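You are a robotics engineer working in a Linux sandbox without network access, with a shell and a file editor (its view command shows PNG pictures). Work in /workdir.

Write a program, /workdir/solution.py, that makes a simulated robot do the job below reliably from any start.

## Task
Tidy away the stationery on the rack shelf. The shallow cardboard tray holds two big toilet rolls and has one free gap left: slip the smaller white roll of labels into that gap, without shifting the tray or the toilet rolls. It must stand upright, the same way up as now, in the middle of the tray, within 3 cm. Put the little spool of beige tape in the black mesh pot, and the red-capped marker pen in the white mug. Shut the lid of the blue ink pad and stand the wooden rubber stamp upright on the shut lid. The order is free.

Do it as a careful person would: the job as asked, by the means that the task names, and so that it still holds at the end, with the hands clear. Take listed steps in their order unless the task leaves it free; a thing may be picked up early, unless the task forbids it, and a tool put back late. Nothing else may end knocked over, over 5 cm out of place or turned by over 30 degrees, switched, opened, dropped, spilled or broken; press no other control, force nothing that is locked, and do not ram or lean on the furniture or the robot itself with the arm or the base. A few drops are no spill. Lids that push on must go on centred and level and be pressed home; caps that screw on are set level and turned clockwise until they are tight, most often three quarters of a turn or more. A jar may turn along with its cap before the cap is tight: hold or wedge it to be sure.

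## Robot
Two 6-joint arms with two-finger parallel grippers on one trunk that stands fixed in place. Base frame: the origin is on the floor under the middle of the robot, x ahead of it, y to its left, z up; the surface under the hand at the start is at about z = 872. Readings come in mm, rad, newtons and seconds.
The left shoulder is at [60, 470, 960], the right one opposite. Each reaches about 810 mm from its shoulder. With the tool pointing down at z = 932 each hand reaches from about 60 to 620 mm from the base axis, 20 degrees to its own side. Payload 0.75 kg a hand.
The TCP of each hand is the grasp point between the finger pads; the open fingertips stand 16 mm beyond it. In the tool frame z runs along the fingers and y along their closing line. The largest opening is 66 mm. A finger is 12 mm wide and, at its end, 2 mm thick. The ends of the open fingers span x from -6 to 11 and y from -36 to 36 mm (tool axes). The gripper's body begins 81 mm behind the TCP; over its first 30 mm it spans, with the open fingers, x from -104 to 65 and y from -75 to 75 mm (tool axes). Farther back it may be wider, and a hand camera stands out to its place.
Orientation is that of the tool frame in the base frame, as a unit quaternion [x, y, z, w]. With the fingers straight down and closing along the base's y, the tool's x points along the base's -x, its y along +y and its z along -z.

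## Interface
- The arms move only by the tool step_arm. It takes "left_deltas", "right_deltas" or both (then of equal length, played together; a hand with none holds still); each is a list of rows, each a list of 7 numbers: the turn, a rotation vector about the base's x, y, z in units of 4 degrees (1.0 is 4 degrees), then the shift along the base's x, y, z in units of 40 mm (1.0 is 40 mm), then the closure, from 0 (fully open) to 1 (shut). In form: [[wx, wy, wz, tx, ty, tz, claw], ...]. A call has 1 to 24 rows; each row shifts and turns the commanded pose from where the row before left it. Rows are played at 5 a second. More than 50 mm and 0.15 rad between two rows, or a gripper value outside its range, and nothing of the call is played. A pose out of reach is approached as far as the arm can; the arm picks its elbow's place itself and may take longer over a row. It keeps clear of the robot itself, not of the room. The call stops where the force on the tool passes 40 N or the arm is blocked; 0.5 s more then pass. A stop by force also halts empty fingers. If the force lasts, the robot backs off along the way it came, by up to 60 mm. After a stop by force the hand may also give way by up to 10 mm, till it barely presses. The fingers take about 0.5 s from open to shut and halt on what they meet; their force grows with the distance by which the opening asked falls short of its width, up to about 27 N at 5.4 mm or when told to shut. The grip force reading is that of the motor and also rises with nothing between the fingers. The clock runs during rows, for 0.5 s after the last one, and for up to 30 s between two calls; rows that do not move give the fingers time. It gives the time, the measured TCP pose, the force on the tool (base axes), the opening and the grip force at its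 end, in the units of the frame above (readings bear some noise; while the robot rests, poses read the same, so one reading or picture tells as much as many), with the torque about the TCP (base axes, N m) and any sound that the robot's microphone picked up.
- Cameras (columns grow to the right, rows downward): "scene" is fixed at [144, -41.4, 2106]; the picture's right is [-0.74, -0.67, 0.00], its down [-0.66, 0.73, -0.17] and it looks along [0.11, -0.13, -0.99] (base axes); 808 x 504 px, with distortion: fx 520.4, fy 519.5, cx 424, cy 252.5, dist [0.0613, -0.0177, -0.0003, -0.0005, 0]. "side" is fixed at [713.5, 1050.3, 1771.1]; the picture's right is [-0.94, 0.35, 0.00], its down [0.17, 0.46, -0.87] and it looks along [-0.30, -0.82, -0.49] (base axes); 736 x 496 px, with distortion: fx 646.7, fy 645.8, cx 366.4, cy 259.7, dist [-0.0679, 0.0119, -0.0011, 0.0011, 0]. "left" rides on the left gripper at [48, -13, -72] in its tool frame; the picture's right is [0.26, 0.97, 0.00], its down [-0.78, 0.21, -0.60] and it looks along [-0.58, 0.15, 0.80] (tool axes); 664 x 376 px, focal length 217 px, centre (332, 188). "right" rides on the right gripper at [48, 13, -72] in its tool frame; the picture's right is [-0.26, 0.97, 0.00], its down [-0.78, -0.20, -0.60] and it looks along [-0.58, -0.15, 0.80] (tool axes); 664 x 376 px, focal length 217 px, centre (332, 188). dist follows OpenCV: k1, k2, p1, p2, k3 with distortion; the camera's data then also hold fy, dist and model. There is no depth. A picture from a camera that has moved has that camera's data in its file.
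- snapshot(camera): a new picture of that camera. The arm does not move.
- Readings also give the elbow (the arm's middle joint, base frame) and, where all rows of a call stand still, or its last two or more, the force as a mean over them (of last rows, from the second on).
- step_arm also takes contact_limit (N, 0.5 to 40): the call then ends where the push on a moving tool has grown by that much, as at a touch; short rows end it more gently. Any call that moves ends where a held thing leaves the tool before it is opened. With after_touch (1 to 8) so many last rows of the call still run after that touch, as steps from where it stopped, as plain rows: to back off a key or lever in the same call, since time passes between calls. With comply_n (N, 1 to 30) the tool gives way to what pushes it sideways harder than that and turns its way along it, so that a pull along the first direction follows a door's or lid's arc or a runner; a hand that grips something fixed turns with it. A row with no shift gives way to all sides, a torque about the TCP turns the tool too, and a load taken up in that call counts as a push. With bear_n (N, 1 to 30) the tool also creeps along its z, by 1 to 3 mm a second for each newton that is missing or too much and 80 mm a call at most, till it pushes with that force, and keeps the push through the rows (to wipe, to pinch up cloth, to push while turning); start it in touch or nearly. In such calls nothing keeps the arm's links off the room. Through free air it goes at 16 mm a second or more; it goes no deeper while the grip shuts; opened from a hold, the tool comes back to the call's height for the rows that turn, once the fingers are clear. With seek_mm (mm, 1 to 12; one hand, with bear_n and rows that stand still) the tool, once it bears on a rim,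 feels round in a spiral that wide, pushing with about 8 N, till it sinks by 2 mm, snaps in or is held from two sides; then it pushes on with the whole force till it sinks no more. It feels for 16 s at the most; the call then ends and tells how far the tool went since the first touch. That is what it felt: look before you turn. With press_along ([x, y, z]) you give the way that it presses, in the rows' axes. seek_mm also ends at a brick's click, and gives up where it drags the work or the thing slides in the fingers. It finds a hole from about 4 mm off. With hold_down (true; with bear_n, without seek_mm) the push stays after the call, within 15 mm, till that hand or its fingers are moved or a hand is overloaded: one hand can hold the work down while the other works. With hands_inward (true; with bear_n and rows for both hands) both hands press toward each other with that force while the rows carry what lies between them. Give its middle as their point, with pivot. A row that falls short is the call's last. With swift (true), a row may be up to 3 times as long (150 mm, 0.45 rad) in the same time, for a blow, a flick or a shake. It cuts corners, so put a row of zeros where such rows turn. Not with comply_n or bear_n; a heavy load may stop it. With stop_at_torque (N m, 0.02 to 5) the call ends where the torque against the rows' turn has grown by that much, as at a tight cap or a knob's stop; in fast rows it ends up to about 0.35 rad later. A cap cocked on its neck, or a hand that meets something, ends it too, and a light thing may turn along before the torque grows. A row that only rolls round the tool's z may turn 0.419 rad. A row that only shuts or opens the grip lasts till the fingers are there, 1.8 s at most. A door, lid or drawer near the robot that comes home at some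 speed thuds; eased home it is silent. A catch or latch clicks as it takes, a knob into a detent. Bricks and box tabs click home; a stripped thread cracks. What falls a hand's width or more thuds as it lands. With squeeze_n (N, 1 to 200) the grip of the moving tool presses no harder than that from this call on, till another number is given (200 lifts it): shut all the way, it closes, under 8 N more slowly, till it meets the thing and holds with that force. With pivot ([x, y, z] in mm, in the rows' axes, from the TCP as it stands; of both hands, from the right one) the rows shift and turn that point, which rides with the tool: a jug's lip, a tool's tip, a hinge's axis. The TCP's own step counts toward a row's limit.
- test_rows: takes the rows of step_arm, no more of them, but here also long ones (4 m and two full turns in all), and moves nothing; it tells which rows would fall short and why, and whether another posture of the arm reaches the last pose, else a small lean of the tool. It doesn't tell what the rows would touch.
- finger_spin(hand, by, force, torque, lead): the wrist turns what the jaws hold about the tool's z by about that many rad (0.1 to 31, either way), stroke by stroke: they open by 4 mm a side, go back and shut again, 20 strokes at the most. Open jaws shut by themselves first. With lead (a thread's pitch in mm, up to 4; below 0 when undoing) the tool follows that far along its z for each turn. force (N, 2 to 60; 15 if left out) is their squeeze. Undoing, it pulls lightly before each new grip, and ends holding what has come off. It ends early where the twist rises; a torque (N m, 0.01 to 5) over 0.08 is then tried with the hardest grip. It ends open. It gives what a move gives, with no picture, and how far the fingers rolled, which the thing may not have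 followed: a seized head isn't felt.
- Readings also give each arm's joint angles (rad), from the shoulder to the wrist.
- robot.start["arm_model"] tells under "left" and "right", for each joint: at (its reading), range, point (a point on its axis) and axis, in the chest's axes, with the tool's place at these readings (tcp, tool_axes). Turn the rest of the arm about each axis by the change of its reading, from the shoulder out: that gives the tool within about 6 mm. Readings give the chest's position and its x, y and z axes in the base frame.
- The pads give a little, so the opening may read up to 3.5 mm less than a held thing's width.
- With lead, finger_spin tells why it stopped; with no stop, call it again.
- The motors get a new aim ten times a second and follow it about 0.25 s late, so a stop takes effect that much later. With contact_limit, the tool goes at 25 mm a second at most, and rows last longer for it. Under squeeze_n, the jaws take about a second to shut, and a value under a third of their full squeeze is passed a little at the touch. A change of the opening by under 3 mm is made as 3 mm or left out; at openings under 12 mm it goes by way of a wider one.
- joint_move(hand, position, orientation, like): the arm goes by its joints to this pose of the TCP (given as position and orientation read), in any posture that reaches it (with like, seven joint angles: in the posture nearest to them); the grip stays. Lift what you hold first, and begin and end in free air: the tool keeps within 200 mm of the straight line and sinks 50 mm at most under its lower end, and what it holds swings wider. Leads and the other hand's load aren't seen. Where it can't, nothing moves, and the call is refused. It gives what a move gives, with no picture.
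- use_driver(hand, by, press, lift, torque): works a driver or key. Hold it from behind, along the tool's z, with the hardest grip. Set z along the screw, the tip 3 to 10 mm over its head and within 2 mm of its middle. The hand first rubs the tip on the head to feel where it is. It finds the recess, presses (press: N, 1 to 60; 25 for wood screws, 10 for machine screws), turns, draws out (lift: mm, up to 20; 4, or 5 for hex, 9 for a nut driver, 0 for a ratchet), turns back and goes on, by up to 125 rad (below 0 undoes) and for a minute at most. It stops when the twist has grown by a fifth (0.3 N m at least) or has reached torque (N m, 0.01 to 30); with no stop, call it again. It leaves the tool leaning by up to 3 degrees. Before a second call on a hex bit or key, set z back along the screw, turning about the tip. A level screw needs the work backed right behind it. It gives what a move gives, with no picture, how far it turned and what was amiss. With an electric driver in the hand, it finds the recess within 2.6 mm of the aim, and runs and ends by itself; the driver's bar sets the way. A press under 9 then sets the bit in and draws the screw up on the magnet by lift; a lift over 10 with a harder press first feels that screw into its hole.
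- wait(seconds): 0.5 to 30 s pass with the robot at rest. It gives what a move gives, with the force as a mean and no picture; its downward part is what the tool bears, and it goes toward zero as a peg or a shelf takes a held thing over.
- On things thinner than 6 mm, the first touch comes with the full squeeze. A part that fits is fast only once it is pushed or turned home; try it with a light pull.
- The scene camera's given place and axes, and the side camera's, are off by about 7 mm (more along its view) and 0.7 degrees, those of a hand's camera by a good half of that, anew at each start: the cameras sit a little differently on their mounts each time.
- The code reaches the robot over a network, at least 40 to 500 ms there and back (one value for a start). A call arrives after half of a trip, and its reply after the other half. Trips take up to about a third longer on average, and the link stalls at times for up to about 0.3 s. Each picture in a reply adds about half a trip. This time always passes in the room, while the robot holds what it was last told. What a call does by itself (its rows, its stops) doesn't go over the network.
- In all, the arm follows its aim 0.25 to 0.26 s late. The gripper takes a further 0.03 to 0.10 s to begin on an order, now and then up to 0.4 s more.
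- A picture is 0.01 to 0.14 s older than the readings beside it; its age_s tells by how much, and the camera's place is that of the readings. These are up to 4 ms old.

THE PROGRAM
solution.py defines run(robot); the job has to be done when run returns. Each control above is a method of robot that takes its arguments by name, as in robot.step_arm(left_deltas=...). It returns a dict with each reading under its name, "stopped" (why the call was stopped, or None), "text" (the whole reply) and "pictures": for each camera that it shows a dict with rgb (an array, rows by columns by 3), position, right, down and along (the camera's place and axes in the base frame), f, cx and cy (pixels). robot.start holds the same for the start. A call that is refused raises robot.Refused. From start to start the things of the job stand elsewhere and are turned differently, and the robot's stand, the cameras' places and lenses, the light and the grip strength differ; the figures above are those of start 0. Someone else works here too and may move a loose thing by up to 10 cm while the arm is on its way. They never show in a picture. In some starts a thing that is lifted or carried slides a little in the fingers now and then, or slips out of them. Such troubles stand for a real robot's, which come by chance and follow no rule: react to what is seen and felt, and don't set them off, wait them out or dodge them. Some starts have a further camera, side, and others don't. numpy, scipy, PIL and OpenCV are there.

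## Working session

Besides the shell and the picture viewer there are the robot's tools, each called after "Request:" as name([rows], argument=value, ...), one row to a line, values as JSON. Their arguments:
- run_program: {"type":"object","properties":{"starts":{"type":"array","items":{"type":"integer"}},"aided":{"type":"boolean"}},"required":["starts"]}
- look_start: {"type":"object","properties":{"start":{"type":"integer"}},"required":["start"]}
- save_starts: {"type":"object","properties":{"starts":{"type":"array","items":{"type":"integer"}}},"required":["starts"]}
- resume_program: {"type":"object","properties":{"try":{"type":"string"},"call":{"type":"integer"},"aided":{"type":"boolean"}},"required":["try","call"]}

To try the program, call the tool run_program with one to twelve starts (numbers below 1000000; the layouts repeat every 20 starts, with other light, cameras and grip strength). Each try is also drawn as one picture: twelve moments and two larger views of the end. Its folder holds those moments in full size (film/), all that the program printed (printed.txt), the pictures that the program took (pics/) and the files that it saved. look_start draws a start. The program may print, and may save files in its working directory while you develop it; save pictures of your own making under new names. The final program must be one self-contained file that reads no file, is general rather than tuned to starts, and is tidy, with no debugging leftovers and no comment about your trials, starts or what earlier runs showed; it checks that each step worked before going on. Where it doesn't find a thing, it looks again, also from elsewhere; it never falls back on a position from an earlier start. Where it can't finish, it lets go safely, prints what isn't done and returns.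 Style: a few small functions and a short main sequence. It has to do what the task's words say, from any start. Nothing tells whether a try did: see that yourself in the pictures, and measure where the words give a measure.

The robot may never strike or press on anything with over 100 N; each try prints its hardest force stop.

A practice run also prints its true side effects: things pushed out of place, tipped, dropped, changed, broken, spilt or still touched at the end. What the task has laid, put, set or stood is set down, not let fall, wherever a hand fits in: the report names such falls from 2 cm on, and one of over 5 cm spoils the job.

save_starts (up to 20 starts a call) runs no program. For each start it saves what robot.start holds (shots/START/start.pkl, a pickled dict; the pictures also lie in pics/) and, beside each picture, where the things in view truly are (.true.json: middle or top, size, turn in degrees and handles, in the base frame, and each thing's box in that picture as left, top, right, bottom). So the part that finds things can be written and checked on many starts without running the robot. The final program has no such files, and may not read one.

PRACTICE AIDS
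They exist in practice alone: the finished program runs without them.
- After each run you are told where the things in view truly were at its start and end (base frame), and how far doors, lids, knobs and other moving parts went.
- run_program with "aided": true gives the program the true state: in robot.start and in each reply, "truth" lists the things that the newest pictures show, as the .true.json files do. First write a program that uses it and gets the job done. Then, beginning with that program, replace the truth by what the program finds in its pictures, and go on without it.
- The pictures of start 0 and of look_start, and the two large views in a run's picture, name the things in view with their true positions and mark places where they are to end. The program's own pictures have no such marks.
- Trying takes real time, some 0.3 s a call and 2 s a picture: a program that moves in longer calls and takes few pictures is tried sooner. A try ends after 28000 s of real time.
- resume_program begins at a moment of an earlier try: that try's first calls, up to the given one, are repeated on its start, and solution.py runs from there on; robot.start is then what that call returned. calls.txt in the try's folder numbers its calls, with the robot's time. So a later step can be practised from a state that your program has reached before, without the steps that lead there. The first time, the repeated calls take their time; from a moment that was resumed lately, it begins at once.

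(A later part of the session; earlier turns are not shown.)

View /workdir/runs/041_start237/film.png

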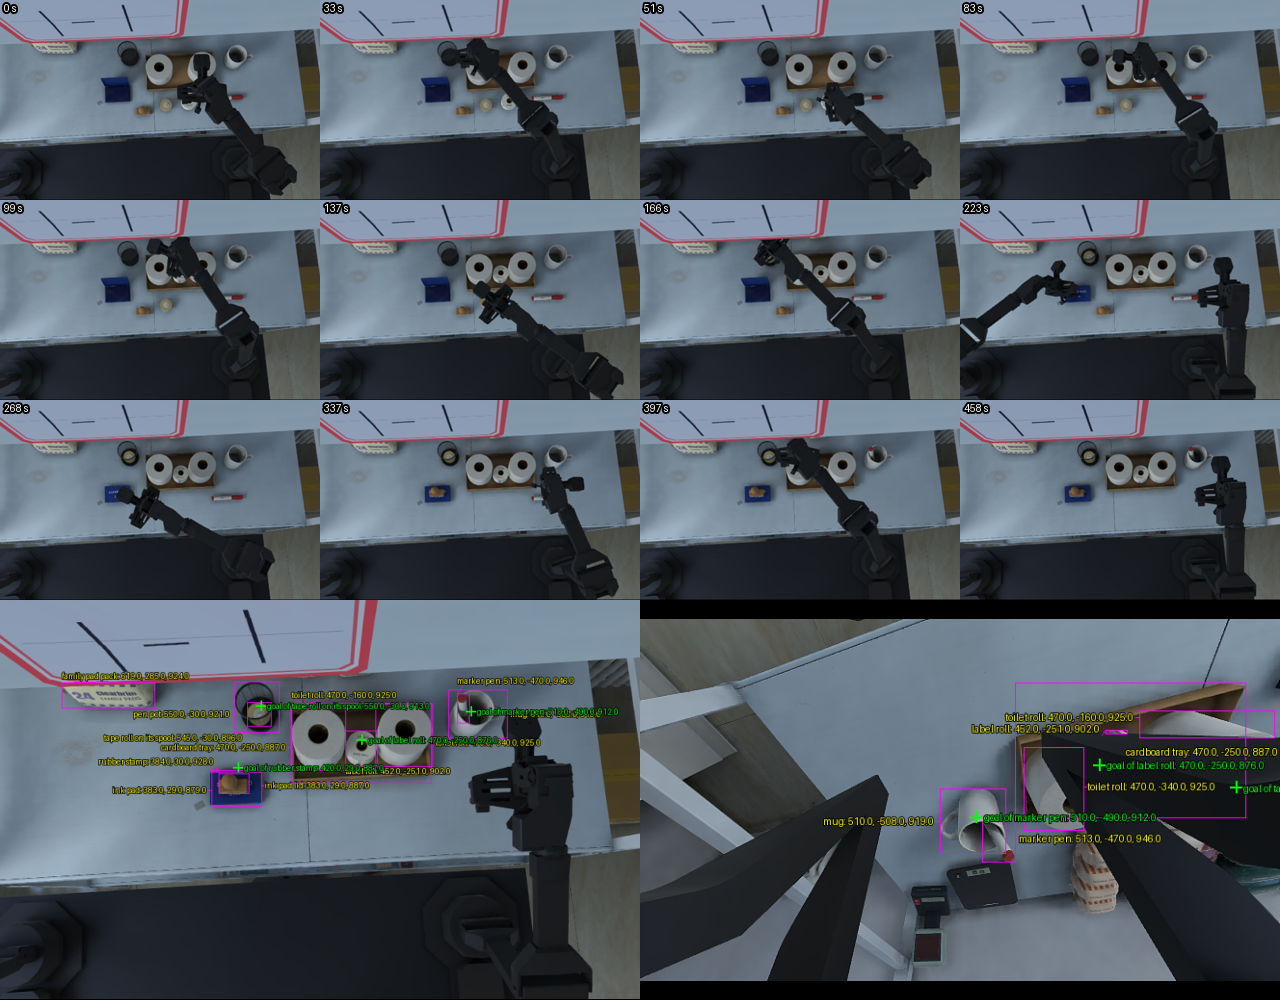

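View /workdir/runs/041_start234/film.png

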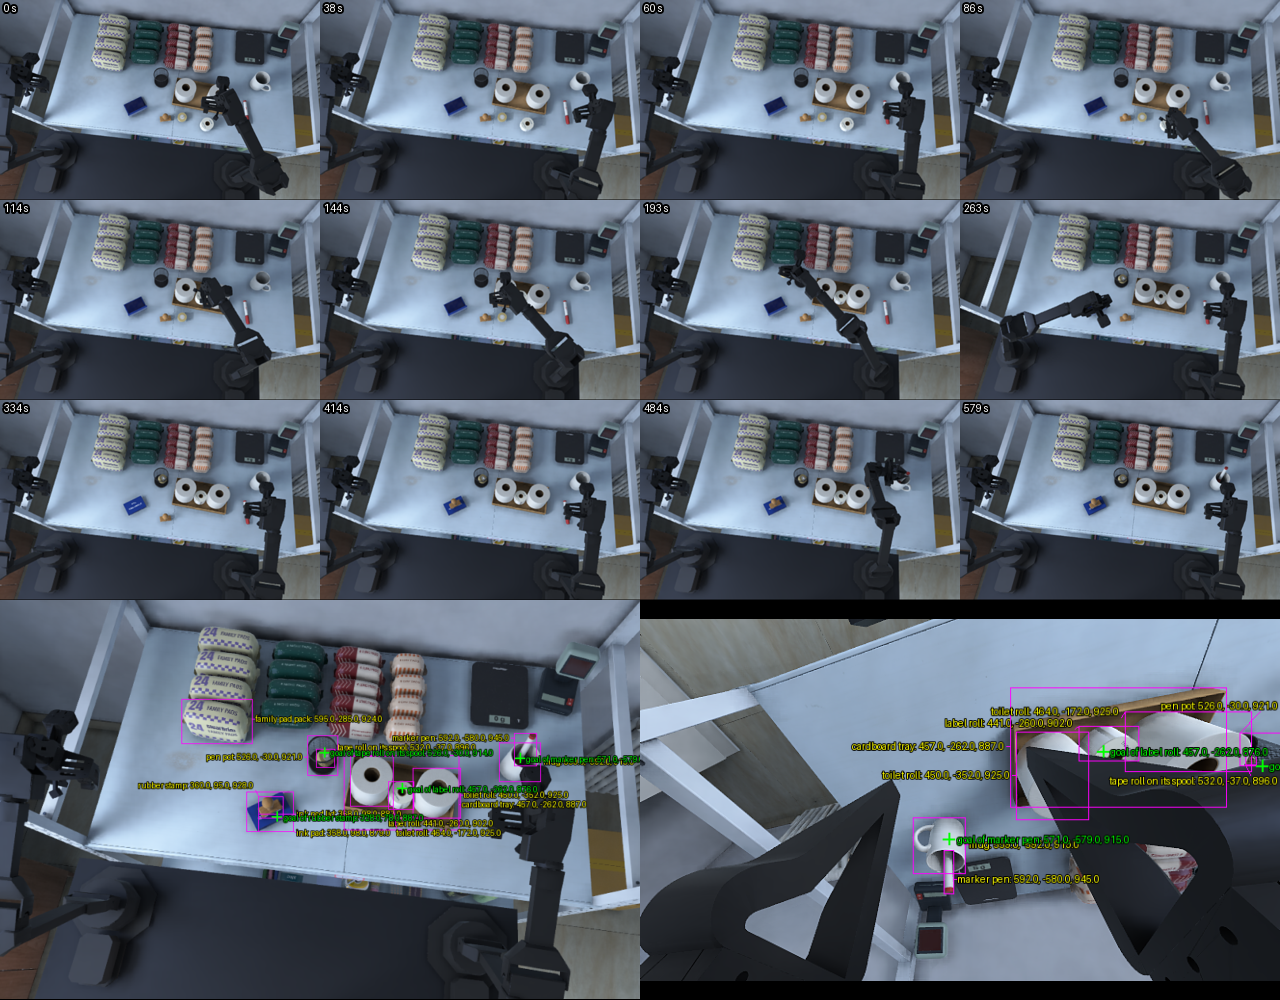

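```bash
cd /workdir; ls runs/041_start237 runs/041_start237/film
```

```text
runs/041_start237:
calls.txt
film
film.png
pics
printed.txt
solution.py

runs/041_start237/film:
00_0s.png
01_33s.png
02_51s.png
03_83s.png
04_99s.png
05_137s.png
06_166s.png
07_223s.png
08_268s.png
09_337s.png
10_397s.png
11_458s.png
```

```bash
cd /workdir; cmp solution.py my/final_v30.py && echo same
```

```text
same
```

Request:
run_program(starts=[240,241,242,243,244,245,246,247,248,249])

```text
start 240: the program ran to its end; ended at 722 s after 346 calls; force stops 0; side effects: none; picture: runs/042_start240/film.png
truly, at the start (base frame, mm): label roll middle [287.0, -283.0, 898.0], turned -60.0 degrees; delivery tray top [448.0, -250.0, 876.0], turned -90.0 degrees; tape roll on its spool middle [309.0, -152.0, 893.0], turned 136.0 degrees; pen pot middle [549.0, -18.0, 921.0], turned -17.0 degrees; marker pen middle [361.0, -442.0, 881.0], turned -179.0 degrees; mug middle [416.0, -587.0, 919.0], turned -111.0 degrees; ink pad lid middle [334.0, 104.0, 916.0], turned to 100.2 degrees (shut 0.0, open 180.0); rubber stamp middle [279.0, -6.0, 911.0], turned 152.0 degrees; ink pad middle [383.0, 101.0, 879.0], turned 87.0 degrees; toilet roll middle [448.0, -340.0, 925.0], turned -90.0 degrees; toilet roll middle [448.0, -160.0, 925.0], turned -90.0 degrees; cardboard tray middle [448.0, -250.0, 887.0], turned -90.0 degrees; family pad pack middle [597.0, 285.0, 924.0], turned -93.0 degrees; day pad pack middle [638.0, -250.0, 914.0], turned -87.0 degrees
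truly, at the end (base frame, mm): label roll middle [433.0, -251.0, 902.0], turned -55.0 degrees; tape roll on its spool middle [551.0, -9.0, 896.0], turned -135.0 degrees; pen pot middle [549.0, -18.0, 921.0], turned -17.0 degrees; marker pen middle [415.0, -578.0, 941.0], turned 40.0 degrees; mug middle [417.0, -586.0, 919.0], turned -111.0 degrees; ink pad lid middle [384.0, 101.0, 887.0], turned to -0.0 degrees (shut 0.0, open 180.0); rubber stamp middle [386.0, 101.0, 928.0], turned 86.0 degrees; ink pad middle [384.0, 101.0, 879.0], turned 87.0 degrees; toilet roll middle [448.0, -340.0, 925.0], turned -90.0 degrees; cardboard tray middle [448.0, -250.0, 887.0], turned -90.0 degrees; toilet roll middle [448.0, -160.0, 925.0], turned -90.0 degrees; family pad pack middle [597.0, 285.0, 924.0], turned -93.0 degrees
truly, parts that move: ink pad lid turns from 0 (shut) to 180 (open) degrees: 100.2 at the start, -0 to 100.2 on the way, -0 at the end; bench scale tare button slides from 0 (shut) to 2 (open) mm: -0 at the start, -0 to -0 on the way, -0 at the end; scanner power switch turns from -10 (shut) to 10 (open) degrees: -10 at the start, -10 to -10 on the way, -10 at the end; green flask flip lid turns from 0 (shut) to 125 (open) degrees: 0.6 at the start, 0.6 to 0.6 on the way, 0.6 at the end
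setback: the marker pen is not to be seen
setback: the fingers missed the marker pen
setback: the fingers missed the marker pen
setback: the fingers missed the marker pen
setback: the fingers missed the marker pen
setback: the fingers missed the marker pen
setback: the marker pen has moved
setback: the marker pen has slipped out of the fingers
setback: the marker pen has to be taken again
all done

start 241: the program ran to its end; ended at 539 s after 218 calls; force stops 0; side effects: none; picture: runs/042_start241/film.png
truly, at the start (base frame, mm): label roll middle [266.0, -322.0, 898.0], turned -175.0 degrees; delivery tray top [470.0, -282.0, 876.0], turned -90.0 degrees; tape roll on its spool middle [341.0, -112.0, 893.0], turned 55.0 degrees; pen pot middle [537.0, -21.0, 921.0], turned -53.0 degrees; marker pen middle [387.0, -517.0, 881.0], turned -22.0 degrees; mug middle [569.0, -531.0, 919.0], turned -52.0 degrees; ink pad lid middle [346.0, 79.0, 916.0], turned to 100.2 degrees (shut 0.0, open 180.0); rubber stamp middle [426.0, -100.0, 911.0], turned 9.0 degrees; ink pad middle [367.0, 123.0, 879.0], turned 154.0 degrees; toilet roll middle [470.0, -192.0, 925.0], turned -90.0 degrees; toilet roll middle [470.0, -372.0, 925.0], turned -90.0 degrees; cardboard tray middle [470.0, -282.0, 887.0], turned -90.0 degrees; long pad pack middle [659.0, -139.0, 913.0], turned -92.0 degrees; family pad pack middle [619.0, 253.0, 924.0], turned -93.0 degrees
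truly, at the end (base frame, mm): label roll middle [453.0, -283.0, 902.0], turned -8.0 degrees; delivery tray top [470.0, -282.0, 876.0], turned -90.0 degrees; tape roll on its spool middle [534.0, -27.0, 896.0], turned 46.0 degrees; pen pot middle [537.0, -21.0, 921.0], turned -53.0 degrees; marker pen middle [560.0, -503.0, 946.0], turned 48.0 degrees; mug middle [569.0, -531.0, 919.0], turned -52.0 degrees; ink pad lid middle [367.0, 122.0, 887.0], turned to -0.0 degrees (shut 0.0, open 180.0); rubber stamp middle [369.0, 125.0, 928.0], turned 102.0 degrees; ink pad middle [367.0, 122.0, 879.0], turned 154.0 degrees; toilet roll middle [470.0, -372.0, 925.0], turned -90.0 degrees; cardboard tray middle [470.0, -282.0, 887.0], turned -90.0 degrees; toilet roll middle [470.0, -192.0, 925.0], turned -90.0 degrees
truly, parts that move: ink pad lid turns from 0 (shut) to 180 (open) degrees: 100.2 at the start, -0 to 100.2 on the way, -0 at the end; bench scale tare button slides from 0 (shut) to 2 (open) mm: -0 at the start, -0 to -0 on the way, -0 at the end; green flask flip lid turns from 0 (shut) to 125 (open) degrees: 0.6 at the start, 0.6 to 0.6 on the way, 0.6 at the end; green flask button slides from 0 (shut) to 3 (open) mm: -0 at the start, -0 to -0 on the way, -0 at the end; scanner power switch turns from -10 (shut) to 10 (open) degrees: -10 at the start, -10 to -10 on the way, -10 at the end
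all done

start 242: the program ran to its end; ended at 716 s after 273 calls; force stops 0; side effects: none; picture: runs/042_start242/film.png
truly, at the start (base frame, mm): label roll middle [288.0, -322.0, 898.0], turned 84.0 degrees; delivery tray top [470.0, -296.0, 876.0], turned -90.0 degrees; tape roll on its spool middle [268.0, -213.0, 893.0], turned 137.0 degrees; pen pot middle [552.0, -27.0, 921.0], turned -157.0 degrees; marker pen middle [274.0, -516.0, 881.0], turned 87.0 degrees; mug middle [458.0, -516.0, 919.0], turned 174.0 degrees; ink pad lid middle [364.0, 80.0, 916.0], turned to 100.2 degrees (shut 0.0, open 180.0); rubber stamp middle [379.0, -5.0, 911.0], turned 173.0 degrees; ink pad middle [388.0, 122.0, 879.0], turned 150.0 degrees; toilet roll middle [470.0, -206.0, 925.0], turned -90.0 degrees; toilet roll middle [470.0, -386.0, 925.0], turned -90.0 degrees; cardboard tray middle [470.0, -296.0, 887.0], turned -90.0 degrees; day pad pack middle [660.0, -296.0, 914.0], turned -87.0 degrees
truly, at the end (base frame, mm): label roll middle [450.0, -295.0, 902.0], turned -110.0 degrees; delivery tray top [470.0, -296.0, 876.0], turned -90.0 degrees; tape roll on its spool middle [554.0, -34.0, 896.0], turned 21.0 degrees; pen pot middle [552.0, -27.0, 921.0], turned -157.0 degrees; marker pen middle [474.0, -519.0, 946.0], turned 64.0 degrees; mug middle [458.0, -516.0, 919.0], turned 174.0 degrees; ink pad lid middle [383.0, 127.0, 887.0], turned to -0.0 degrees (shut 0.0, open 180.0); rubber stamp middle [385.0, 124.0, 928.0], turned 151.0 degrees; ink pad middle [383.0, 127.0, 879.0], turned 152.0 degrees; toilet roll middle [470.0, -386.0, 925.0], turned -90.0 degrees; cardboard tray middle [470.0, -296.0, 887.0], turned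 -90.0 degrees; toilet roll middle [470.0, -206.0, 925.0], turned -90.0 degrees
truly, parts that move: ink pad lid turns from 0 (shut) to 180 (open) degrees: 100.2 at the start, -0 to 106.9 on the way, -0 at the end; bench scale tare button slides from 0 (shut) to 2 (open) mm: -0 at the start, -0 to -0 on the way, -0 at the end; scanner power switch turns from -10 (shut) to 10 (open) degrees: -10 at the start, -10 to -10 on the way, -10 at the end; soap pump slides from 0 (shut) to 13 (open) mm: -0 at the start, -0 to -0 on the way, -0 at the end
setback: the ink pad is not to be seen
setback: the marker pen has slipped out of the fingers
setback: the marker pen has to be taken again
all done

start 243: the program ran to its end; ended at 503 s after 226 calls; force stops 0; side effects: none; picture: runs/042_start243/film.png
truly, at the start (base frame, mm): label roll middle [284.0, -342.0, 898.0], turned 8.0 degrees; delivery tray top [470.0, -306.0, 876.0], turned -90.0 degrees; tape roll on its spool middle [270.0, -183.0, 893.0], turned -169.0 degrees; pen pot middle [546.0, -46.0, 921.0], turned 151.0 degrees; marker pen middle [293.0, -632.0, 881.0], turned 53.0 degrees; mug middle [556.0, -637.0, 919.0], turned -67.0 degrees; ink pad lid middle [423.0, 112.0, 916.0], turned to 100.2 degrees (shut 0.0, open 180.0); rubber stamp middle [271.0, -89.0, 911.0], turned -6.0 degrees; ink pad middle [376.0, 124.0, 879.0], turned -105.0 degrees; toilet roll middle [470.0, -216.0, 925.0], turned -90.0 degrees; toilet roll middle [470.0, -396.0, 925.0], turned -90.0 degrees; cardboard tray middle [470.0, -306.0, 887.0], turned -90.0 degrees; day pad pack middle [660.0, -307.0, 914.0], turned -87.0 degrees; long pad pack middle [659.0, -163.0, 913.0], turned -92.0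 degrees
truly, at the end (base frame, mm): label roll middle [452.0, -307.0, 902.0], turned 178.0 degrees; delivery tray top [470.0, -306.0, 876.0], turned -90.0 degrees; tape roll on its spool middle [541.0, -38.0, 896.0], turned -175.0 degrees; pen pot middle [546.0, -46.0, 921.0], turned 151.0 degrees; marker pen middle [556.0, -639.0, 945.0], turned 107.0 degrees; mug middle [556.0, -637.0, 919.0], turned -67.0 degrees; ink pad lid middle [376.0, 124.0, 887.0], turned to -0.0 degrees (shut 0.0, open 180.0); rubber stamp middle [377.0, 125.0, 928.0], turned 74.0 degrees; ink pad middle [376.0, 124.0, 879.0], turned -105.0 degrees; toilet roll middle [470.0, -396.0, 925.0], turned -90.0 degrees; cardboard tray middle [470.0, -306.0, 887.0], turned -90.0 degrees; toilet roll middle [470.0, -216.0, 925.0], turned -90.0 degrees
truly, parts that move: ink pad lid turns from 0 (shut) to 180 (open) degrees: 100.2 at the start, -0 to 100.2 on the way, -0 at the end; bench scale tare button slides from 0 (shut) to 2 (open) mm: -0 at the start, -0 to -0 on the way, -0 at the end; black flask flip lid turns from 0 (shut) to 125 (open) degrees: 0.5 at the start, 0.5 to 0.5 on the way, 0.5 at the end; soap pump slides from 0 (shut) to 13 (open) mm: -0 at the start, -0 to -0 on the way, -0 at the end; green flask flip lid turns from 0 (shut) to 125 (open) degrees: 0.6 at the start, 0.6 to 0.6 on the way, 0.6 at the end; green flask button slides from 0 (shut) to 3 (open) mm: -0 at the start, -0 to -0 on the way, -0 at the end; black flask lock ring turns from 0 (shut) to 120 (open) degrees: 0 at the start, 0 to 0 on the way, 0 at the end; scanner power switch turns from -10 (shut) to 10 (open) degrees: -10 at the start, -10 to -10 on the way, -10 at the end
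all done

start 244: the program ran to its end; ended at 1047 s after 246 calls; force stops 0; side effects: none; picture: runs/042_start244/film.png
truly, at the start (base frame, mm): label roll middle [282.0, -330.0, 898.0], turned -145.0 degrees; delivery tray top [473.0, -306.0, 876.0], turned -91.0 degrees; tape roll on its spool middle [292.0, -196.0, 893.0], turned 164.0 degrees; pen pot middle [556.0, -24.0, 921.0], turned 170.0 degrees; marker pen middle [399.0, -560.0, 881.0], turned 138.0 degrees; mug middle [560.0, -551.0, 919.0], turned -36.0 degrees; ink pad lid middle [390.0, 105.0, 916.0], turned to 100.2 degrees (shut 0.0, open 180.0); rubber stamp middle [392.0, -70.0, 911.0], turned 170.0 degrees; ink pad middle [428.0, 74.0, 879.0], turned 50.0 degrees; toilet roll middle [474.0, -216.0, 925.0], turned -91.0 degrees; toilet roll middle [472.0, -396.0, 925.0], turned -91.0 degrees; cardboard tray middle [473.0, -306.0, 887.0], turned -91.0 degrees
truly, at the end (base frame, mm): label roll middle [456.0, -305.0, 902.0], turned -137.0 degrees; delivery tray top [473.0, -306.0, 876.0], turned -91.0 degrees; tape roll on its spool middle [563.0, -23.0, 896.0], turned -114.0 degrees; pen pot middle [557.0, -25.0, 921.0], turned 170.0 degrees; marker pen middle [548.0, -536.0, 946.0], turned 47.0 degrees; mug middle [560.0, -551.0, 919.0], turned -36.0 degrees; ink pad lid middle [371.0, 121.0, 875.0], turned to 180.0 degrees (shut 0.0, open 180.0); rubber stamp middle [392.0, -70.0, 911.0], turned 170.0 degrees; ink pad middle [427.0, 75.0, 879.0], turned 51.0 degrees; toilet roll middle [472.0, -396.0, 925.0], turned -91.0 degrees; cardboard tray middle [473.0, -306.0, 887.0], turned -91.0 degrees; toilet roll middle [474.0, -216.0, 925.0], turned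 -91.0 degrees
truly, parts that move: ink pad lid turns from 0 (shut) to 180 (open) degrees: 100.2 at the start, 100.2 to 180 on the way, 180 at the end; bench scale tare button slides from 0 (shut) to 2 (open) mm: -0 at the start, -0 to -0 on the way, -0 at the end; soap pump slides from 0 (shut) to 13 (open) mm: -0 at the start, -0 to -0 on the way, -0 at the end; scanner power switch turns from -10 (shut) to 10 (open) degrees: -10 at the start, -10 to -10 on the way, -10 at the end; black flask lock ring turns from 0 (shut) to 120 (open) degrees: 0 at the start, 0 to 0 on the way, 0 at the end
setback: the tape spool has slipped out of the fingers
setback: the tape spool has to be taken again
setback: no safe way to the ink pad
setback: no safe way to the ink pad
setback: no safe way to the ink pad
setback: no safe way to the ink pad
setback: no safe way to the ink pad
setback: the lid is not shut
setback: the lid is not shut
setback: the lid is not shut
setback: the lid is not shut
setback: the lid is not shut
setback: the lid is not shut
setback: the lid is not shut
setback: no safe way to the ink pad
setback: no safe way to the ink pad
setback: no safe way to the ink pad
setback: no safe way to the ink pad
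setback: no safe way to the ink pad
setback: the lid is not shut
setback: the lid is not shut
setback: the lid is not shut
setback: the lid is not shut
setback: the lid is not shut
setback: the lid is not shut
setback: the lid is not shut
not done: the lid is not shut; the ink pad is out of its place; the stamp is not on the lid

start 245: the program ran to its end; ended at 499 s after 230 calls; force stops 0; side effects: none; picture: runs/042_start245/film.png
truly, at the start (base frame, mm): label roll middle [320.0, -336.0, 898.0], turned -107.0 degrees; delivery tray top [470.0, -289.0, 876.0], turned -90.0 degrees; tape roll on its spool middle [326.0, -239.0, 893.0], turned -180.0 degrees; pen pot middle [562.0, -16.0, 921.0], turned 169.0 degrees; marker pen middle [338.0, -511.0, 881.0], turned -5.0 degrees; mug middle [535.0, -562.0, 919.0], turned -22.0 degrees; ink pad lid middle [383.0, 26.0, 916.0], turned to 100.2 degrees (shut 0.0, open 180.0); rubber stamp middle [285.0, -150.0, 911.0], turned -88.0 degrees; ink pad middle [364.0, 72.0, 879.0], turned -158.0 degrees; toilet roll middle [470.0, -199.0, 925.0], turned -90.0 degrees; toilet roll middle [470.0, -379.0, 925.0], turned -90.0 degrees; cardboard tray middle [470.0, -289.0, 887.0], turned -90.0 degrees; day pad pack middle [660.0, -289.0, 914.0], turned -87.0 degrees; long pad pack middle [659.0, -146.0, 913.0], turned -92.0 degrees
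truly, at the end (base frame, mm): label roll middle [455.0, -289.0, 902.0], turned -116.0 degrees; tape roll on its spool middle [567.0, -8.0, 897.0], turned 114.0 degrees; pen pot middle [562.0, -16.0, 921.0], turned 170.0 degrees; marker pen middle [517.0, -555.0, 946.0], turned 33.0 degrees; mug middle [535.0, -562.0, 919.0], turned -22.0 degrees; ink pad lid middle [364.0, 72.0, 887.0], turned to -0.0 degrees (shut 0.0, open 180.0); rubber stamp middle [364.0, 74.0, 928.0], turned -84.0 degrees; ink pad middle [364.0, 72.0, 879.0], turned -158.0 degrees; toilet roll middle [470.0, -379.0, 925.0], turned -90.0 degrees; cardboard tray middle [470.0, -289.0, 887.0], turned -90.0 degrees; toilet roll middle [470.0, -199.0, 925.0], turned -90.0 degrees
truly, parts that move: ink pad lid turns from 0 (shut) to 180 (open) degrees: 100.2 at the start, -0 to 100.2 on the way, -0 at the end; bench scale tare button slides from 0 (shut) to 2 (open) mm: -0 at the start, -0 to -0 on the way, -0 at the end; scanner power switch turns from -10 (shut) to 10 (open) degrees: -10 at the start, -10 to -10 on the way, -10 at the end
all done

start 246: the program ran to its end; ended at 469 s after 223 calls; force stops 0; side effects: none; picture: runs/042_start246/film.png
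truly, at the start (base frame, mm): label roll middle [340.0, -343.0, 898.0], turned 94.0 degrees; delivery tray top [470.0, -314.0, 876.0], turned -90.0 degrees; tape roll on its spool middle [274.0, -203.0, 893.0], turned 37.0 degrees; pen pot middle [540.0, -62.0, 921.0], turned -112.0 degrees; marker pen middle [405.0, -551.0, 881.0], turned -83.0 degrees; mug middle [497.0, -558.0, 919.0], turned 109.0 degrees; ink pad lid middle [358.0, 71.0, 916.0], turned to 100.2 degrees (shut 0.0, open 180.0); rubber stamp middle [303.0, -54.0, 911.0], turned 4.0 degrees; ink pad middle [367.0, 23.0, 879.0], turned 11.0 degrees; toilet roll middle [470.0, -404.0, 925.0], turned -90.0 degrees; toilet roll middle [470.0, -224.0, 925.0], turned -90.0 degrees; cardboard tray middle [470.0, -314.0, 887.0], turned -90.0 degrees; day pad pack middle [660.0, -315.0, 914.0], turned -87.0 degrees
truly, at the end (base frame, mm): label roll middle [454.0, -316.0, 902.0], turned 110.0 degrees; tape roll on its spool middle [535.0, -66.0, 896.0], turned -109.0 degrees; pen pot middle [540.0, -62.0, 921.0], turned -112.0 degrees; marker pen middle [502.0, -575.0, 946.0], turned 47.0 degrees; mug middle [497.0, -558.0, 919.0], turned 109.0 degrees; ink pad lid middle [368.0, 21.0, 887.0], turned to -0.0 degrees (shut 0.0, open 180.0); rubber stamp middle [369.0, 24.0, 928.0], turned 13.0 degrees; ink pad middle [368.0, 21.0, 879.0], turned 11.0 degrees; toilet roll middle [470.0, -404.0, 925.0], turned -90.0 degrees; cardboard tray middle [470.0, -314.0, 887.0], turned -90.0 degrees; toilet roll middle [470.0, -224.0, 925.0], turned -90.0 degrees
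truly, parts that move: ink pad lid turns from 0 (shut) to 180 (open) degrees: 100.2 at the start, -0 to 100.2 on the way, -0 at the end; bench scale tare button slides from 0 (shut) to 2 (open) mm: -0 at the start, -0 to -0 on the way, -0 at the end; soap pump slides from 0 (shut) to 13 (open) mm: -0 at the start, -0 to -0 on the way, -0 at the end; black flask flip lid turns from 0 (shut) to 125 (open) degrees: 0.5 at the start, 0.5 to 0.5 on the way, 0.5 at the end; scanner power switch turns from -10 (shut) to 10 (open) degrees: -10 at the start, -10 to -10 on the way, -10 at the end
setback: the stamp has slid in the fingers
all done

start 247: the program ran to its end; ended at 560 s after 258 calls; force stops 0; side effects: none; picture: runs/042_start247/film.png
truly, at the start (base frame, mm): label roll middle [273.0, -349.0, 898.0], turned 161.0 degrees; delivery tray top [470.0, -320.0, 876.0], turned -90.0 degrees; tape roll on its spool middle [265.0, -257.0, 893.0], turned 32.0 degrees; pen pot middle [541.0, -103.0, 921.0], turned -80.0 degrees; marker pen middle [359.0, -388.0, 881.0], turned -94.0 degrees; mug middle [452.0, -538.0, 919.0], turned -176.0 degrees; ink pad lid middle [490.0, 91.0, 916.0], turned to 100.2 degrees (shut 0.0, open 180.0); rubber stamp middle [397.0, -76.0, 911.0], turned 51.0 degrees; ink pad middle [460.0, 52.0, 879.0], turned -37.0 degrees; toilet roll middle [470.0, -230.0, 925.0], turned -90.0 degrees; cardboard tray middle [470.0, -320.0, 887.0], turned -90.0 degrees; toilet roll middle [470.0, -410.0, 925.0], turned -90.0 degrees
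truly, at the end (base frame, mm): label roll middle [452.0, -320.0, 902.0], turned 24.0 degrees; delivery tray top [470.0, -320.0, 876.0], turned -90.0 degrees; tape roll on its spool middle [535.0, -105.0, 896.0], turned 21.0 degrees; pen pot middle [541.0, -103.0, 921.0], turned -80.0 degrees; marker pen middle [472.0, -539.0, 946.0], turned 31.0 degrees; mug middle [452.0, -538.0, 919.0], turned -176.0 degrees; ink pad lid middle [459.0, 52.0, 887.0], turned to -0.0 degrees (shut 0.0, open 180.0); rubber stamp middle [460.0, 52.0, 928.0], turned 122.0 degrees; ink pad middle [459.0, 52.0, 879.0], turned -37.0 degrees; toilet roll middle [470.0, -410.0, 925.0], turned -90.0 degrees; cardboard tray middle [470.0, -320.0, 887.0], turned -90.0 degrees; toilet roll middle [470.0, -230.0, 925.0], turned -90.0 degrees
truly, parts that move: ink pad lid turns from 0 (shut) to 180 (open) degrees: 100.2 at the start, -0 to 100.2 on the way, -0 at the end; bench scale tare button slides from 0 (shut) to 2 (open) mm: -0 at the start, -0 to -0 on the way, -0 at the end
setback: the label roll has slipped out of the fingers
setback: the label roll has to be taken again
setback: the label roll has moved
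all done

start 248: the program ran to its end; ended at 489 s after 217 calls; force stops 0; side effects: none; picture: runs/042_start248/film.png
truly, at the start (base frame, mm): label roll middle [299.0, -302.0, 898.0], turned 140.0 degrees; delivery tray top [470.0, -280.0, 876.0], turned -90.0 degrees; tape roll on its spool middle [275.0, -158.0, 893.0], turned 0.0 degrees; pen pot middle [533.0, -31.0, 921.0], turned -104.0 degrees; marker pen middle [313.0, -517.0, 881.0], turned -25.0 degrees; mug middle [517.0, -576.0, 919.0], turned -149.0 degrees; ink pad lid middle [346.0, 115.0, 916.0], turned to 100.2 degrees (shut 0.0, open 180.0); rubber stamp middle [350.0, -85.0, 911.0], turned -78.0 degrees; ink pad middle [309.0, 147.0, 879.0], turned -131.0 degrees; toilet roll middle [470.0, -190.0, 925.0], turned -90.0 degrees; toilet roll middle [470.0, -370.0, 925.0], turned -90.0 degrees; cardboard tray middle [470.0, -280.0, 887.0], turned -90.0 degrees; family pad pack middle [619.0, 255.0, 924.0], turned -93.0 degrees
truly, at the end (base frame, mm): label roll middle [456.0, -281.0, 902.0], turned 57.0 degrees; delivery tray top [470.0, -280.0, 876.0], turned -90.0 degrees; tape roll on its spool middle [534.0, -36.0, 896.0], turned 118.0 degrees; pen pot middle [533.0, -31.0, 921.0], turned -104.0 degrees; marker pen middle [531.0, -567.0, 946.0], turned 27.0 degrees; mug middle [517.0, -576.0, 919.0], turned -149.0 degrees; ink pad lid middle [309.0, 146.0, 887.0], turned to -0.0 degrees (shut 0.0, open 180.0); rubber stamp middle [312.0, 149.0, 928.0], turned 50.0 degrees; ink pad middle [309.0, 146.0, 879.0], turned -131.0 degrees; toilet roll middle [470.0, -370.0, 925.0], turned -90.0 degrees; cardboard tray middle [470.0, -280.0, 887.0],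 turned -90.0 degrees; toilet roll middle [470.0, -190.0, 925.0], turned -90.0 degrees
truly, parts that move: ink pad lid turns from 0 (shut) to 180 (open) degrees: 100.2 at the start, -0 to 100.2 on the way, -0 at the end; bench scale tare button slides from 0 (shut) to 2 (open) mm: -0 at the start, -0 to -0 on the way, -0 at the end; scanner power switch turns from -10 (shut) to 10 (open) degrees: -10 at the start, -10 to -10 on the way, -10 at the end
all done

start 249: the program ran to its end; ended at 665 s after 250 calls; force stops 0; side effects: none; picture: runs/042_start249/film.png
truly, at the start (base frame, mm): label roll middle [351.0, -288.0, 898.0], turned 152.0 degrees; delivery tray top [488.0, -250.0, 876.0], turned -90.0 degrees; tape roll on its spool middle [292.0, -182.0, 893.0], turned -174.0 degrees; pen pot middle [536.0, -17.0, 921.0], turned -125.0 degrees; marker pen middle [312.0, -447.0, 881.0], turned -171.0 degrees; mug middle [476.0, -497.0, 919.0], turned 29.0 degrees; ink pad lid middle [379.0, -1.0, 916.0], turned to 100.2 degrees (shut 0.0, open 180.0); rubber stamp middle [244.0, 1.0, 911.0], turned -93.0 degrees; ink pad middle [355.0, 42.0, 879.0], turned -151.0 degrees; toilet roll middle [488.0, -340.0, 925.0], turned -90.0 degrees; toilet roll middle [488.0, -160.0, 925.0], turned -90.0 degrees; cardboard tray middle [488.0, -250.0, 887.0], turned -90.0 degrees; family pad pack middle [637.0, 285.0, 924.0], turned -93.0 degrees
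truly, at the end (base frame, mm): label roll middle [471.0, -250.0, 902.0], turned -41.0 degrees; delivery tray top [488.0, -250.0, 876.0], turned -90.0 degrees; tape roll on its spool middle [545.0, -14.0, 897.0], turned -82.0 degrees; pen pot middle [536.0, -17.0, 921.0], turned -125.0 degrees; marker pen middle [460.0, -506.0, 946.0], turned 59.0 degrees; mug middle [476.0, -497.0, 919.0], turned 30.0 degrees; ink pad lid middle [343.0, 67.0, 887.0], turned to -0.0 degrees (shut 0.0, open 180.0); rubber stamp middle [343.0, 69.0, 928.0], turned -150.0 degrees; ink pad middle [343.0, 67.0, 879.0], turned -153.0 degrees; toilet roll middle [488.0, -340.0, 925.0], turned -90.0 degrees; cardboard tray middle [488.0, -250.0, 887.0], turned -90.0 degrees; toilet roll middle [488.0, -160.0, 925.0], turned -90.0 degrees
truly, parts that move: ink pad lid turns from 0 (shut) to 180 (open) degrees: 100.2 at the start, -0 to 106 on the way, -0 at the end; bench scale tare button slides from 0 (shut) to 2 (open) mm: -0 at the start, -0 to -0 on the way, -0 at the end
setback: the ink pad is not to be seen
all done
```

View /workdir/runs/042_start244/film.png

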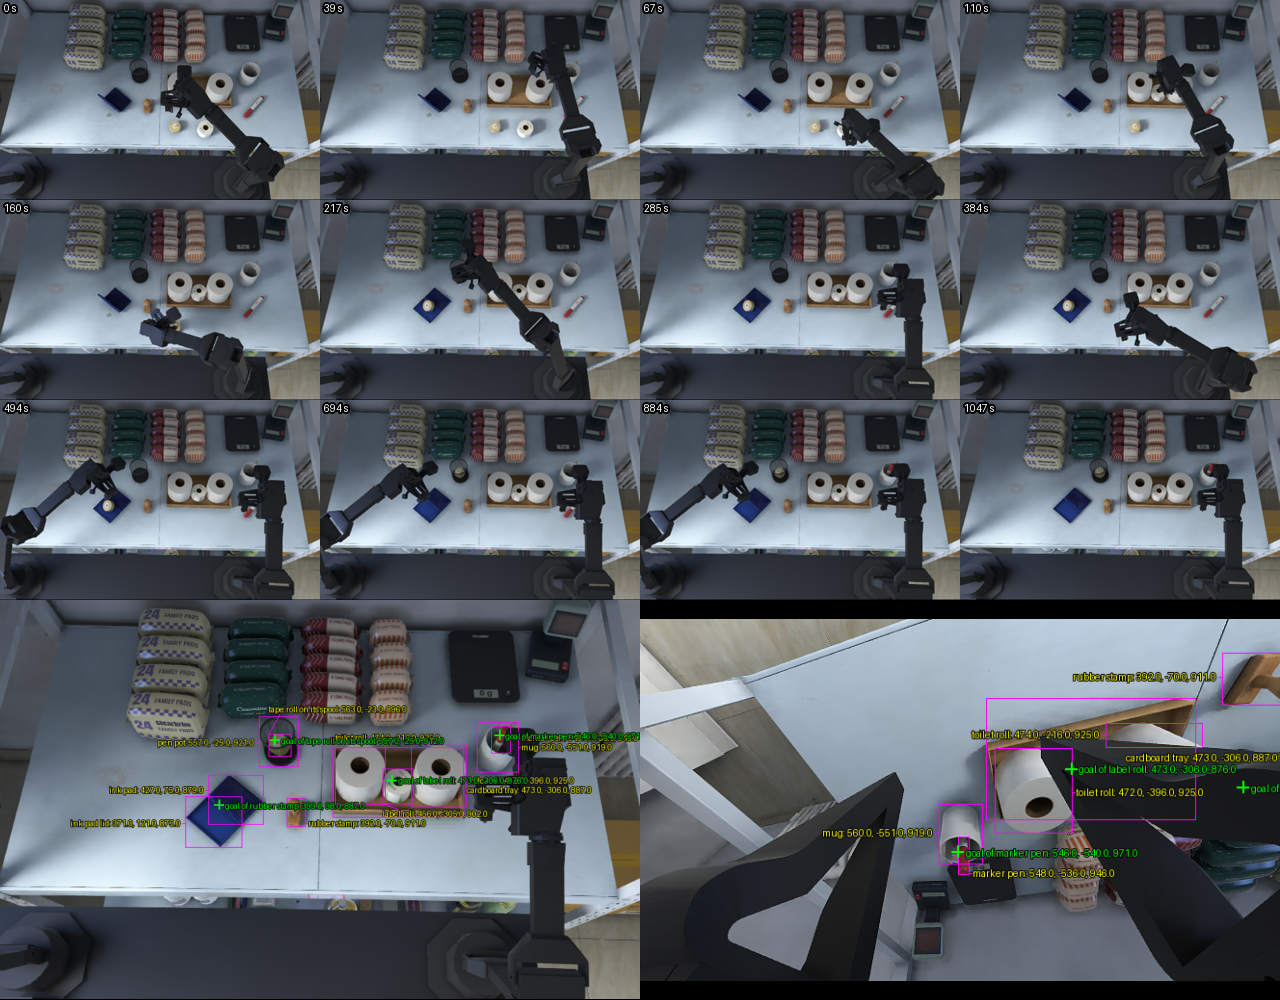

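```bash
cd /workdir; cat sheet.py; cat at.py; cat dbg_tail.py; head -c 1500 runs/042_start244/calls.txt; ls runs/042_start244/pics | head -5; ls runs/042_start244/pics | wc -l
```

```text
import sys,glob,cv2,json,numpy as np
run,a,b=sys.argv[1],int(sys.argv[2]),int(sys.argv[3]); ims=[]
for f in sorted(glob.glob(f'runs/{run}/pics/*.png')):
    n=int(f.split('/')[-1][:3])
    if a<=n<=b:
        im=cv2.resize(cv2.imread(f),(498,282)); j=json.load(open(f[:-3]+'json'))
        cv2.putText(im,f"{n} {np.round(j['position']).astype(int).tolist()}",(4,276),0,.55,(0,255,255),2); ims.append(im)
while len(ims)%3: ims.append(ims[0]*0)
cv2.imwrite('my/a.jpg',np.vstack([np.hstack(ims[i:i+3]) for i in range(0,len(ims),3)]))
"""looks(run): yields (n, ns, world, arm, truth) with the present source, restored to each logged look"""
import pickle,glob,numpy as np
np.set_printoptions(precision=2, suppress=True, linewidth=200)
ns={}; exec(compile(''.join(open(f).read() for f in sorted(glob.glob('/workdir/src/[a-z]*.py'))),'new','exec'),ns)
def looks(run,want=lambda l:True):
    st,L=pickle.load(open(f'/workdir/runs/{run}/log.pkl','rb'))
    class R: start=st
    w=ns['World'](R); arms={a.side:a for a in w.arms}
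    for l in pickle.load(open(f'/workdir/runs/{run}/looks.pkl','rb')):
        if not want(l): continue
        arm=arms[l['side']]; r=L[l['n']-1][2]
        for a,j in zip(w.arms,l['joints']): a.joints=j; a.load=None
        arm.opening=l['opening']; arm.load=None if l['load'] is None else w.things[l['load']]
        w.belief.mean[:],w.belief.cov[:]=l['mean'],l['cov']
        for t,(base,h,m,s,hd,k) in zip(w.things,l['things']):
            t.base,t.holder,t.missing,t.stowed,t.handled,t.parts=base,arms.get(h),m,s,hd,t.rests[k][0]
        w.view=ns['View'](r['pictures'][arm.side])
        w.view.cover([ns['placed'](np.linalg.inv(arm.lens()),h) for h in ns['finger_hulls'](arm.opening)])
        yield l['n'],w,arm,{t['name']:t for t in r.get('truth') or []}


# ======================= development only =======================
import pickle as _pk, time as _tm, builtins as _bi
np.set_printoptions(precision=1, suppress=True, linewidth=220)
_LOG, _FOCUS, _SUM, _LOOKS = [], [], [], []
_F = open('dbg.txt', 'w')
def _p(*a): _bi.print(*a, file=_F, flush=True)
def print(*a):
    _p('>>>', *a); _SUM.append(f'[{_RB.n}] ' + ' '.join(map(str, a)).replace('setback: ', '').replace('the force on the tool passed its limit ', '')[:70])
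_NAMES = {'label roll': 'label roll', 'tape spool': 'tape roll on its spool', 'mesh pot': 'pen pot', 'mug': 'mug', 'marker pen': 'marker pen', 'stamp': 'rubber stamp', 'ink pad': 'ink pad', 'toilet roll': 'toilet roll'}
class _Rob:
    def __init__(s, r): s.r = r; s.start = r.start; s.Refused = r.Refused; s.n = 0; s.truth = None; s.t = 0
    def step_arm(s, **k):
        s.n += 1; r = s.r.step_arm(**k); s.t = r['time']; s.last = r
        _LOG.append(('step', k, r))
        extra = [l for l in r['text'].split('\n') if not l.startswith(('time', 'left_', 'right_', 'chest', 'left joints', 'right joints', 'truth', 'stops so far'))]
        if extra: _p(f'   [{s.n}] t={s.t}', ' | '.join(extra)[:260])
        return r
    def snapshot(s, camera):
        s.n += 1; r = s.r.snapshot(camera=camera); s.truth = r.get('truth'); s.pic = r['pictures'][camera]
        _LOG.append(('snap', camera, r)); return r
def _overlay(w, arm, shown):
    im = np.ascontiguousarray(arm.robot.pic['rgb'][:, :, ::-1]); v = w.view
    for t, p in w.scene((), arm.camera()):
        o = Outline(v, t, p, w.scene([t], arm.camera()))
        if len(o.points):
            for u in v.pixels(o.points):
                if abs(u).max() < 3000: cv2.circle(im, tuple(np.round(u).astype(int)), 0, (0, 255, 0) if t in shown else (0, 0, 255), -1)
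    cv2.putText(im, str(arm.robot.n), (4, 370), 0, .7, (0, 255, 255), 2)
    cv2.imwrite(f'ov_{arm.robot.n:03d}.jpg', im, [cv2.IMWRITE_JPEG_QUALITY, 92])
_look = World.look
def look(w, arm):
    t0 = _tm.time(); shown, absent = _look(w, arm); rb = arm.robot; out = []
    for t in shown + absent:
        sup, sh = w.outline(t, arm.camera()).support()
        out.append(f"{'' if t in shown else '!'}{t.name[:4]} {sup[0]:.2f}/{sh[0]:.1f}".replace('0.', '.') + (f'@{lid_angle(w)}' if t is w.pad else ''))
    _p(f'[{rb.n}] {arm.side[0]}{arm.calibrations} {arm.pose()[:3,3].round()} w{arm.opening:.0f} {_tm.time()-t0:.0f}s:', ' '.join(out))
    out = []
    for t in _FOCUS if rb.truth else ():
        c = [x for x in rb.truth if x['name'] == _NAMES[t.name]]
        if c and t.base is not None:
            P = w.pose(t); mid = placed(P, {'marker pen': (43.8, 0, 9), 'stamp': (0, 0, 39), 'tape spool': (0, 0, 21), 'label roll': (0, 0, 26), 'mesh pot': (0, 0, 49), 'mug': (0, 0, 47), 'ink pad': (0, 0, 7), 'toilet roll': (0, 0, 53)}[t.name])
            c = min(c, key=lambda x: np.linalg.norm(x['centre'] - mid)); ce = np.array(c['centre'])
            if t.name == 'mug': ce = ce - about_z(c['yaw'] * DEG)[:, 0] * 19
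            out.append(f"{t.name[:4]} {ce.round()} tilt {c.get('tilt')}/{np.degrees(np.arccos(min(P[2,2],1))):.0f} err {mid-ce}")
    if out: _p('        T', ' | '.join(out))
    _LOOKS.append(dict(n=rb.n,side=arm.side,joints=[a.joints.copy() for a in w.arms],opening=arm.opening,load=arm.load and w.things.index(arm.load),mean=w.belief.mean.copy(),cov=w.belief.cov.copy(),
      things=[(t.base,t.holder and t.holder.side,t.missing,t.stowed,t.handled,[r[0] is t.parts for r in t.rests].index(True)) for t in w.things]))
    _overlay(w, arm, shown); return shown, absent
World.look = look
_choose = Errand.choose
def choose(s):
    _FOCUS[:] = [s.thing, s.target]; t0 = _tm.time(); arm, g, v = _choose(s); P = s.world.pose(s.thing) @ g
    _p(f'== {s.thing.name}: {arm.side} tool z {(P[:3,2]*100).round()} q {np.degrees(arm.solve(P)).round()} ({_tm.time()-t0:.0f}s)'); return arm, g, v
Errand.choose = choose
_min = minimise
def minimise(c, b, *a):
    f, x = _min(c, b, *a); _p(f'      plan {f:.1f}', x.round(2).tolist()); return f, x
_grip = Arm.grip
def grip(s, o, **k):
    _grip(s, o, **k); _p(f"   [{s.robot.n}] grip {o} -> {s.opening}")
Arm.grip = grip
_settle = Arm.settle
def settle(s, g, *a):
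    n = s.robot.n; _settle(s, g, *a); _p(f"   [{s.robot.n}] settle x{s.robot.n-n} err {between(s.chain.within_reach(g), s.pose())[:3]} F{np.round(s.robot.last[s.side+'_wrist_force'])}")
Arm.settle = settle
_area = View.area
def area(s, c, col):
    a = _area(s, c, col); _p(f'      area {a:.0f}'); return a
View.area = area
_run = run
def _mode(rb):
    import os
    if not os.path.exists('/workdir/my/mode.py'): return _run(rb)
    exec(open('/workdir/my/mode.py').read(), globals()); mode(rb)
def run(robot):
    global _RB
    _RB = _Rob(robot); t0 = _tm.time()
    try: _mode(_RB)
    finally:
        _bi.print('; '.join(_SUM)[-700:], '| real', round(_tm.time() - t0))
        _pk.dump((robot.start, _LOG), open('log.pkl', 'wb')); _pk.dump(_LOOKS, open('looks.pkl', 'wb'))
1 2.5 s step_arm
2 2.9 s snapshot
3 17.8 s step_arm
4 18.2 s snapshot
5 25.3 s step_arm
6 25.7 s snapshot
7 31.3 s step_arm
8 31.7 s snapshot
9 38.9 s step_arm
10 39.4 s snapshot
11 42.7 s step_arm
12 43.1 s snapshot
13 47.0 s step_arm
14 47.4 s snapshot
15 49.5 s step_arm
16 49.9 s snapshot
17 56.2 s step_arm
18 58.0 s step_arm
19 58.4 s snapshot
20 60.2 s step_arm
21 61.7 s step_arm
22 62.1 s snapshot
23 63.7 s step_arm
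24 65.2 s step_arm
25 66.8 s step_arm
26 68.1 s step_arm
27 69.4 s step_arm
28 69.8 s snapshot
29 71.6 s step_arm
30 73.5 s step_arm
31 73.9 s snapshot
32 76.9 s step_arm
33 82.3 s step_arm
34 82.7 s snapshot
35 89.0 s step_arm
36 90.3 s step_arm
37 90.7 s snapshot
38 93.1 s step_arm
39 93.6 s snapshot
40 96.0 s step_arm
41 96.3 s snapshot
42 98.6 s step_arm
43 99.9 s step_arm
44 100.3 s snapshot
45 102.5 s step_arm
46 103.8 s step_arm
47 106.0 s step_arm
48 107.9 s step_arm
49 109.6 s step_arm
50 111.2 s step_arm
51 114.4 s step_arm
52 114.8 s snapshot
53 118.1 s step_arm
54 118.5 s snapshot
55 121.2 s step_arm
56 121.6 s snapshot
57 125.0 s step_arm
58 125.5 s snapshot
59 152.3 s step_arm
60 154.0 s step_arm
61 154.4 s snapshot
62 156.8 s step_arm
63 158.3 s step_arm
64 158.7 s snapshot
65 160.5 s step_arm
66 162.0 s step_arm
67 163.5 s step_arm
68 164.8 s step_arm
69 165.2 s snapshot
70 167.1 s step_arm
71 169.0 s step_arm
72 169.4 s snapshot
73 172.3 s step_arm
74 176.3 s step_arm
75 176.7 s snapshot
76 183.8 s step_arm
77 185.3 s step_arm
78 187.0 s ste000_left.json
000_left.png
000_right.json
000_right.png
000_scene.json
200
```

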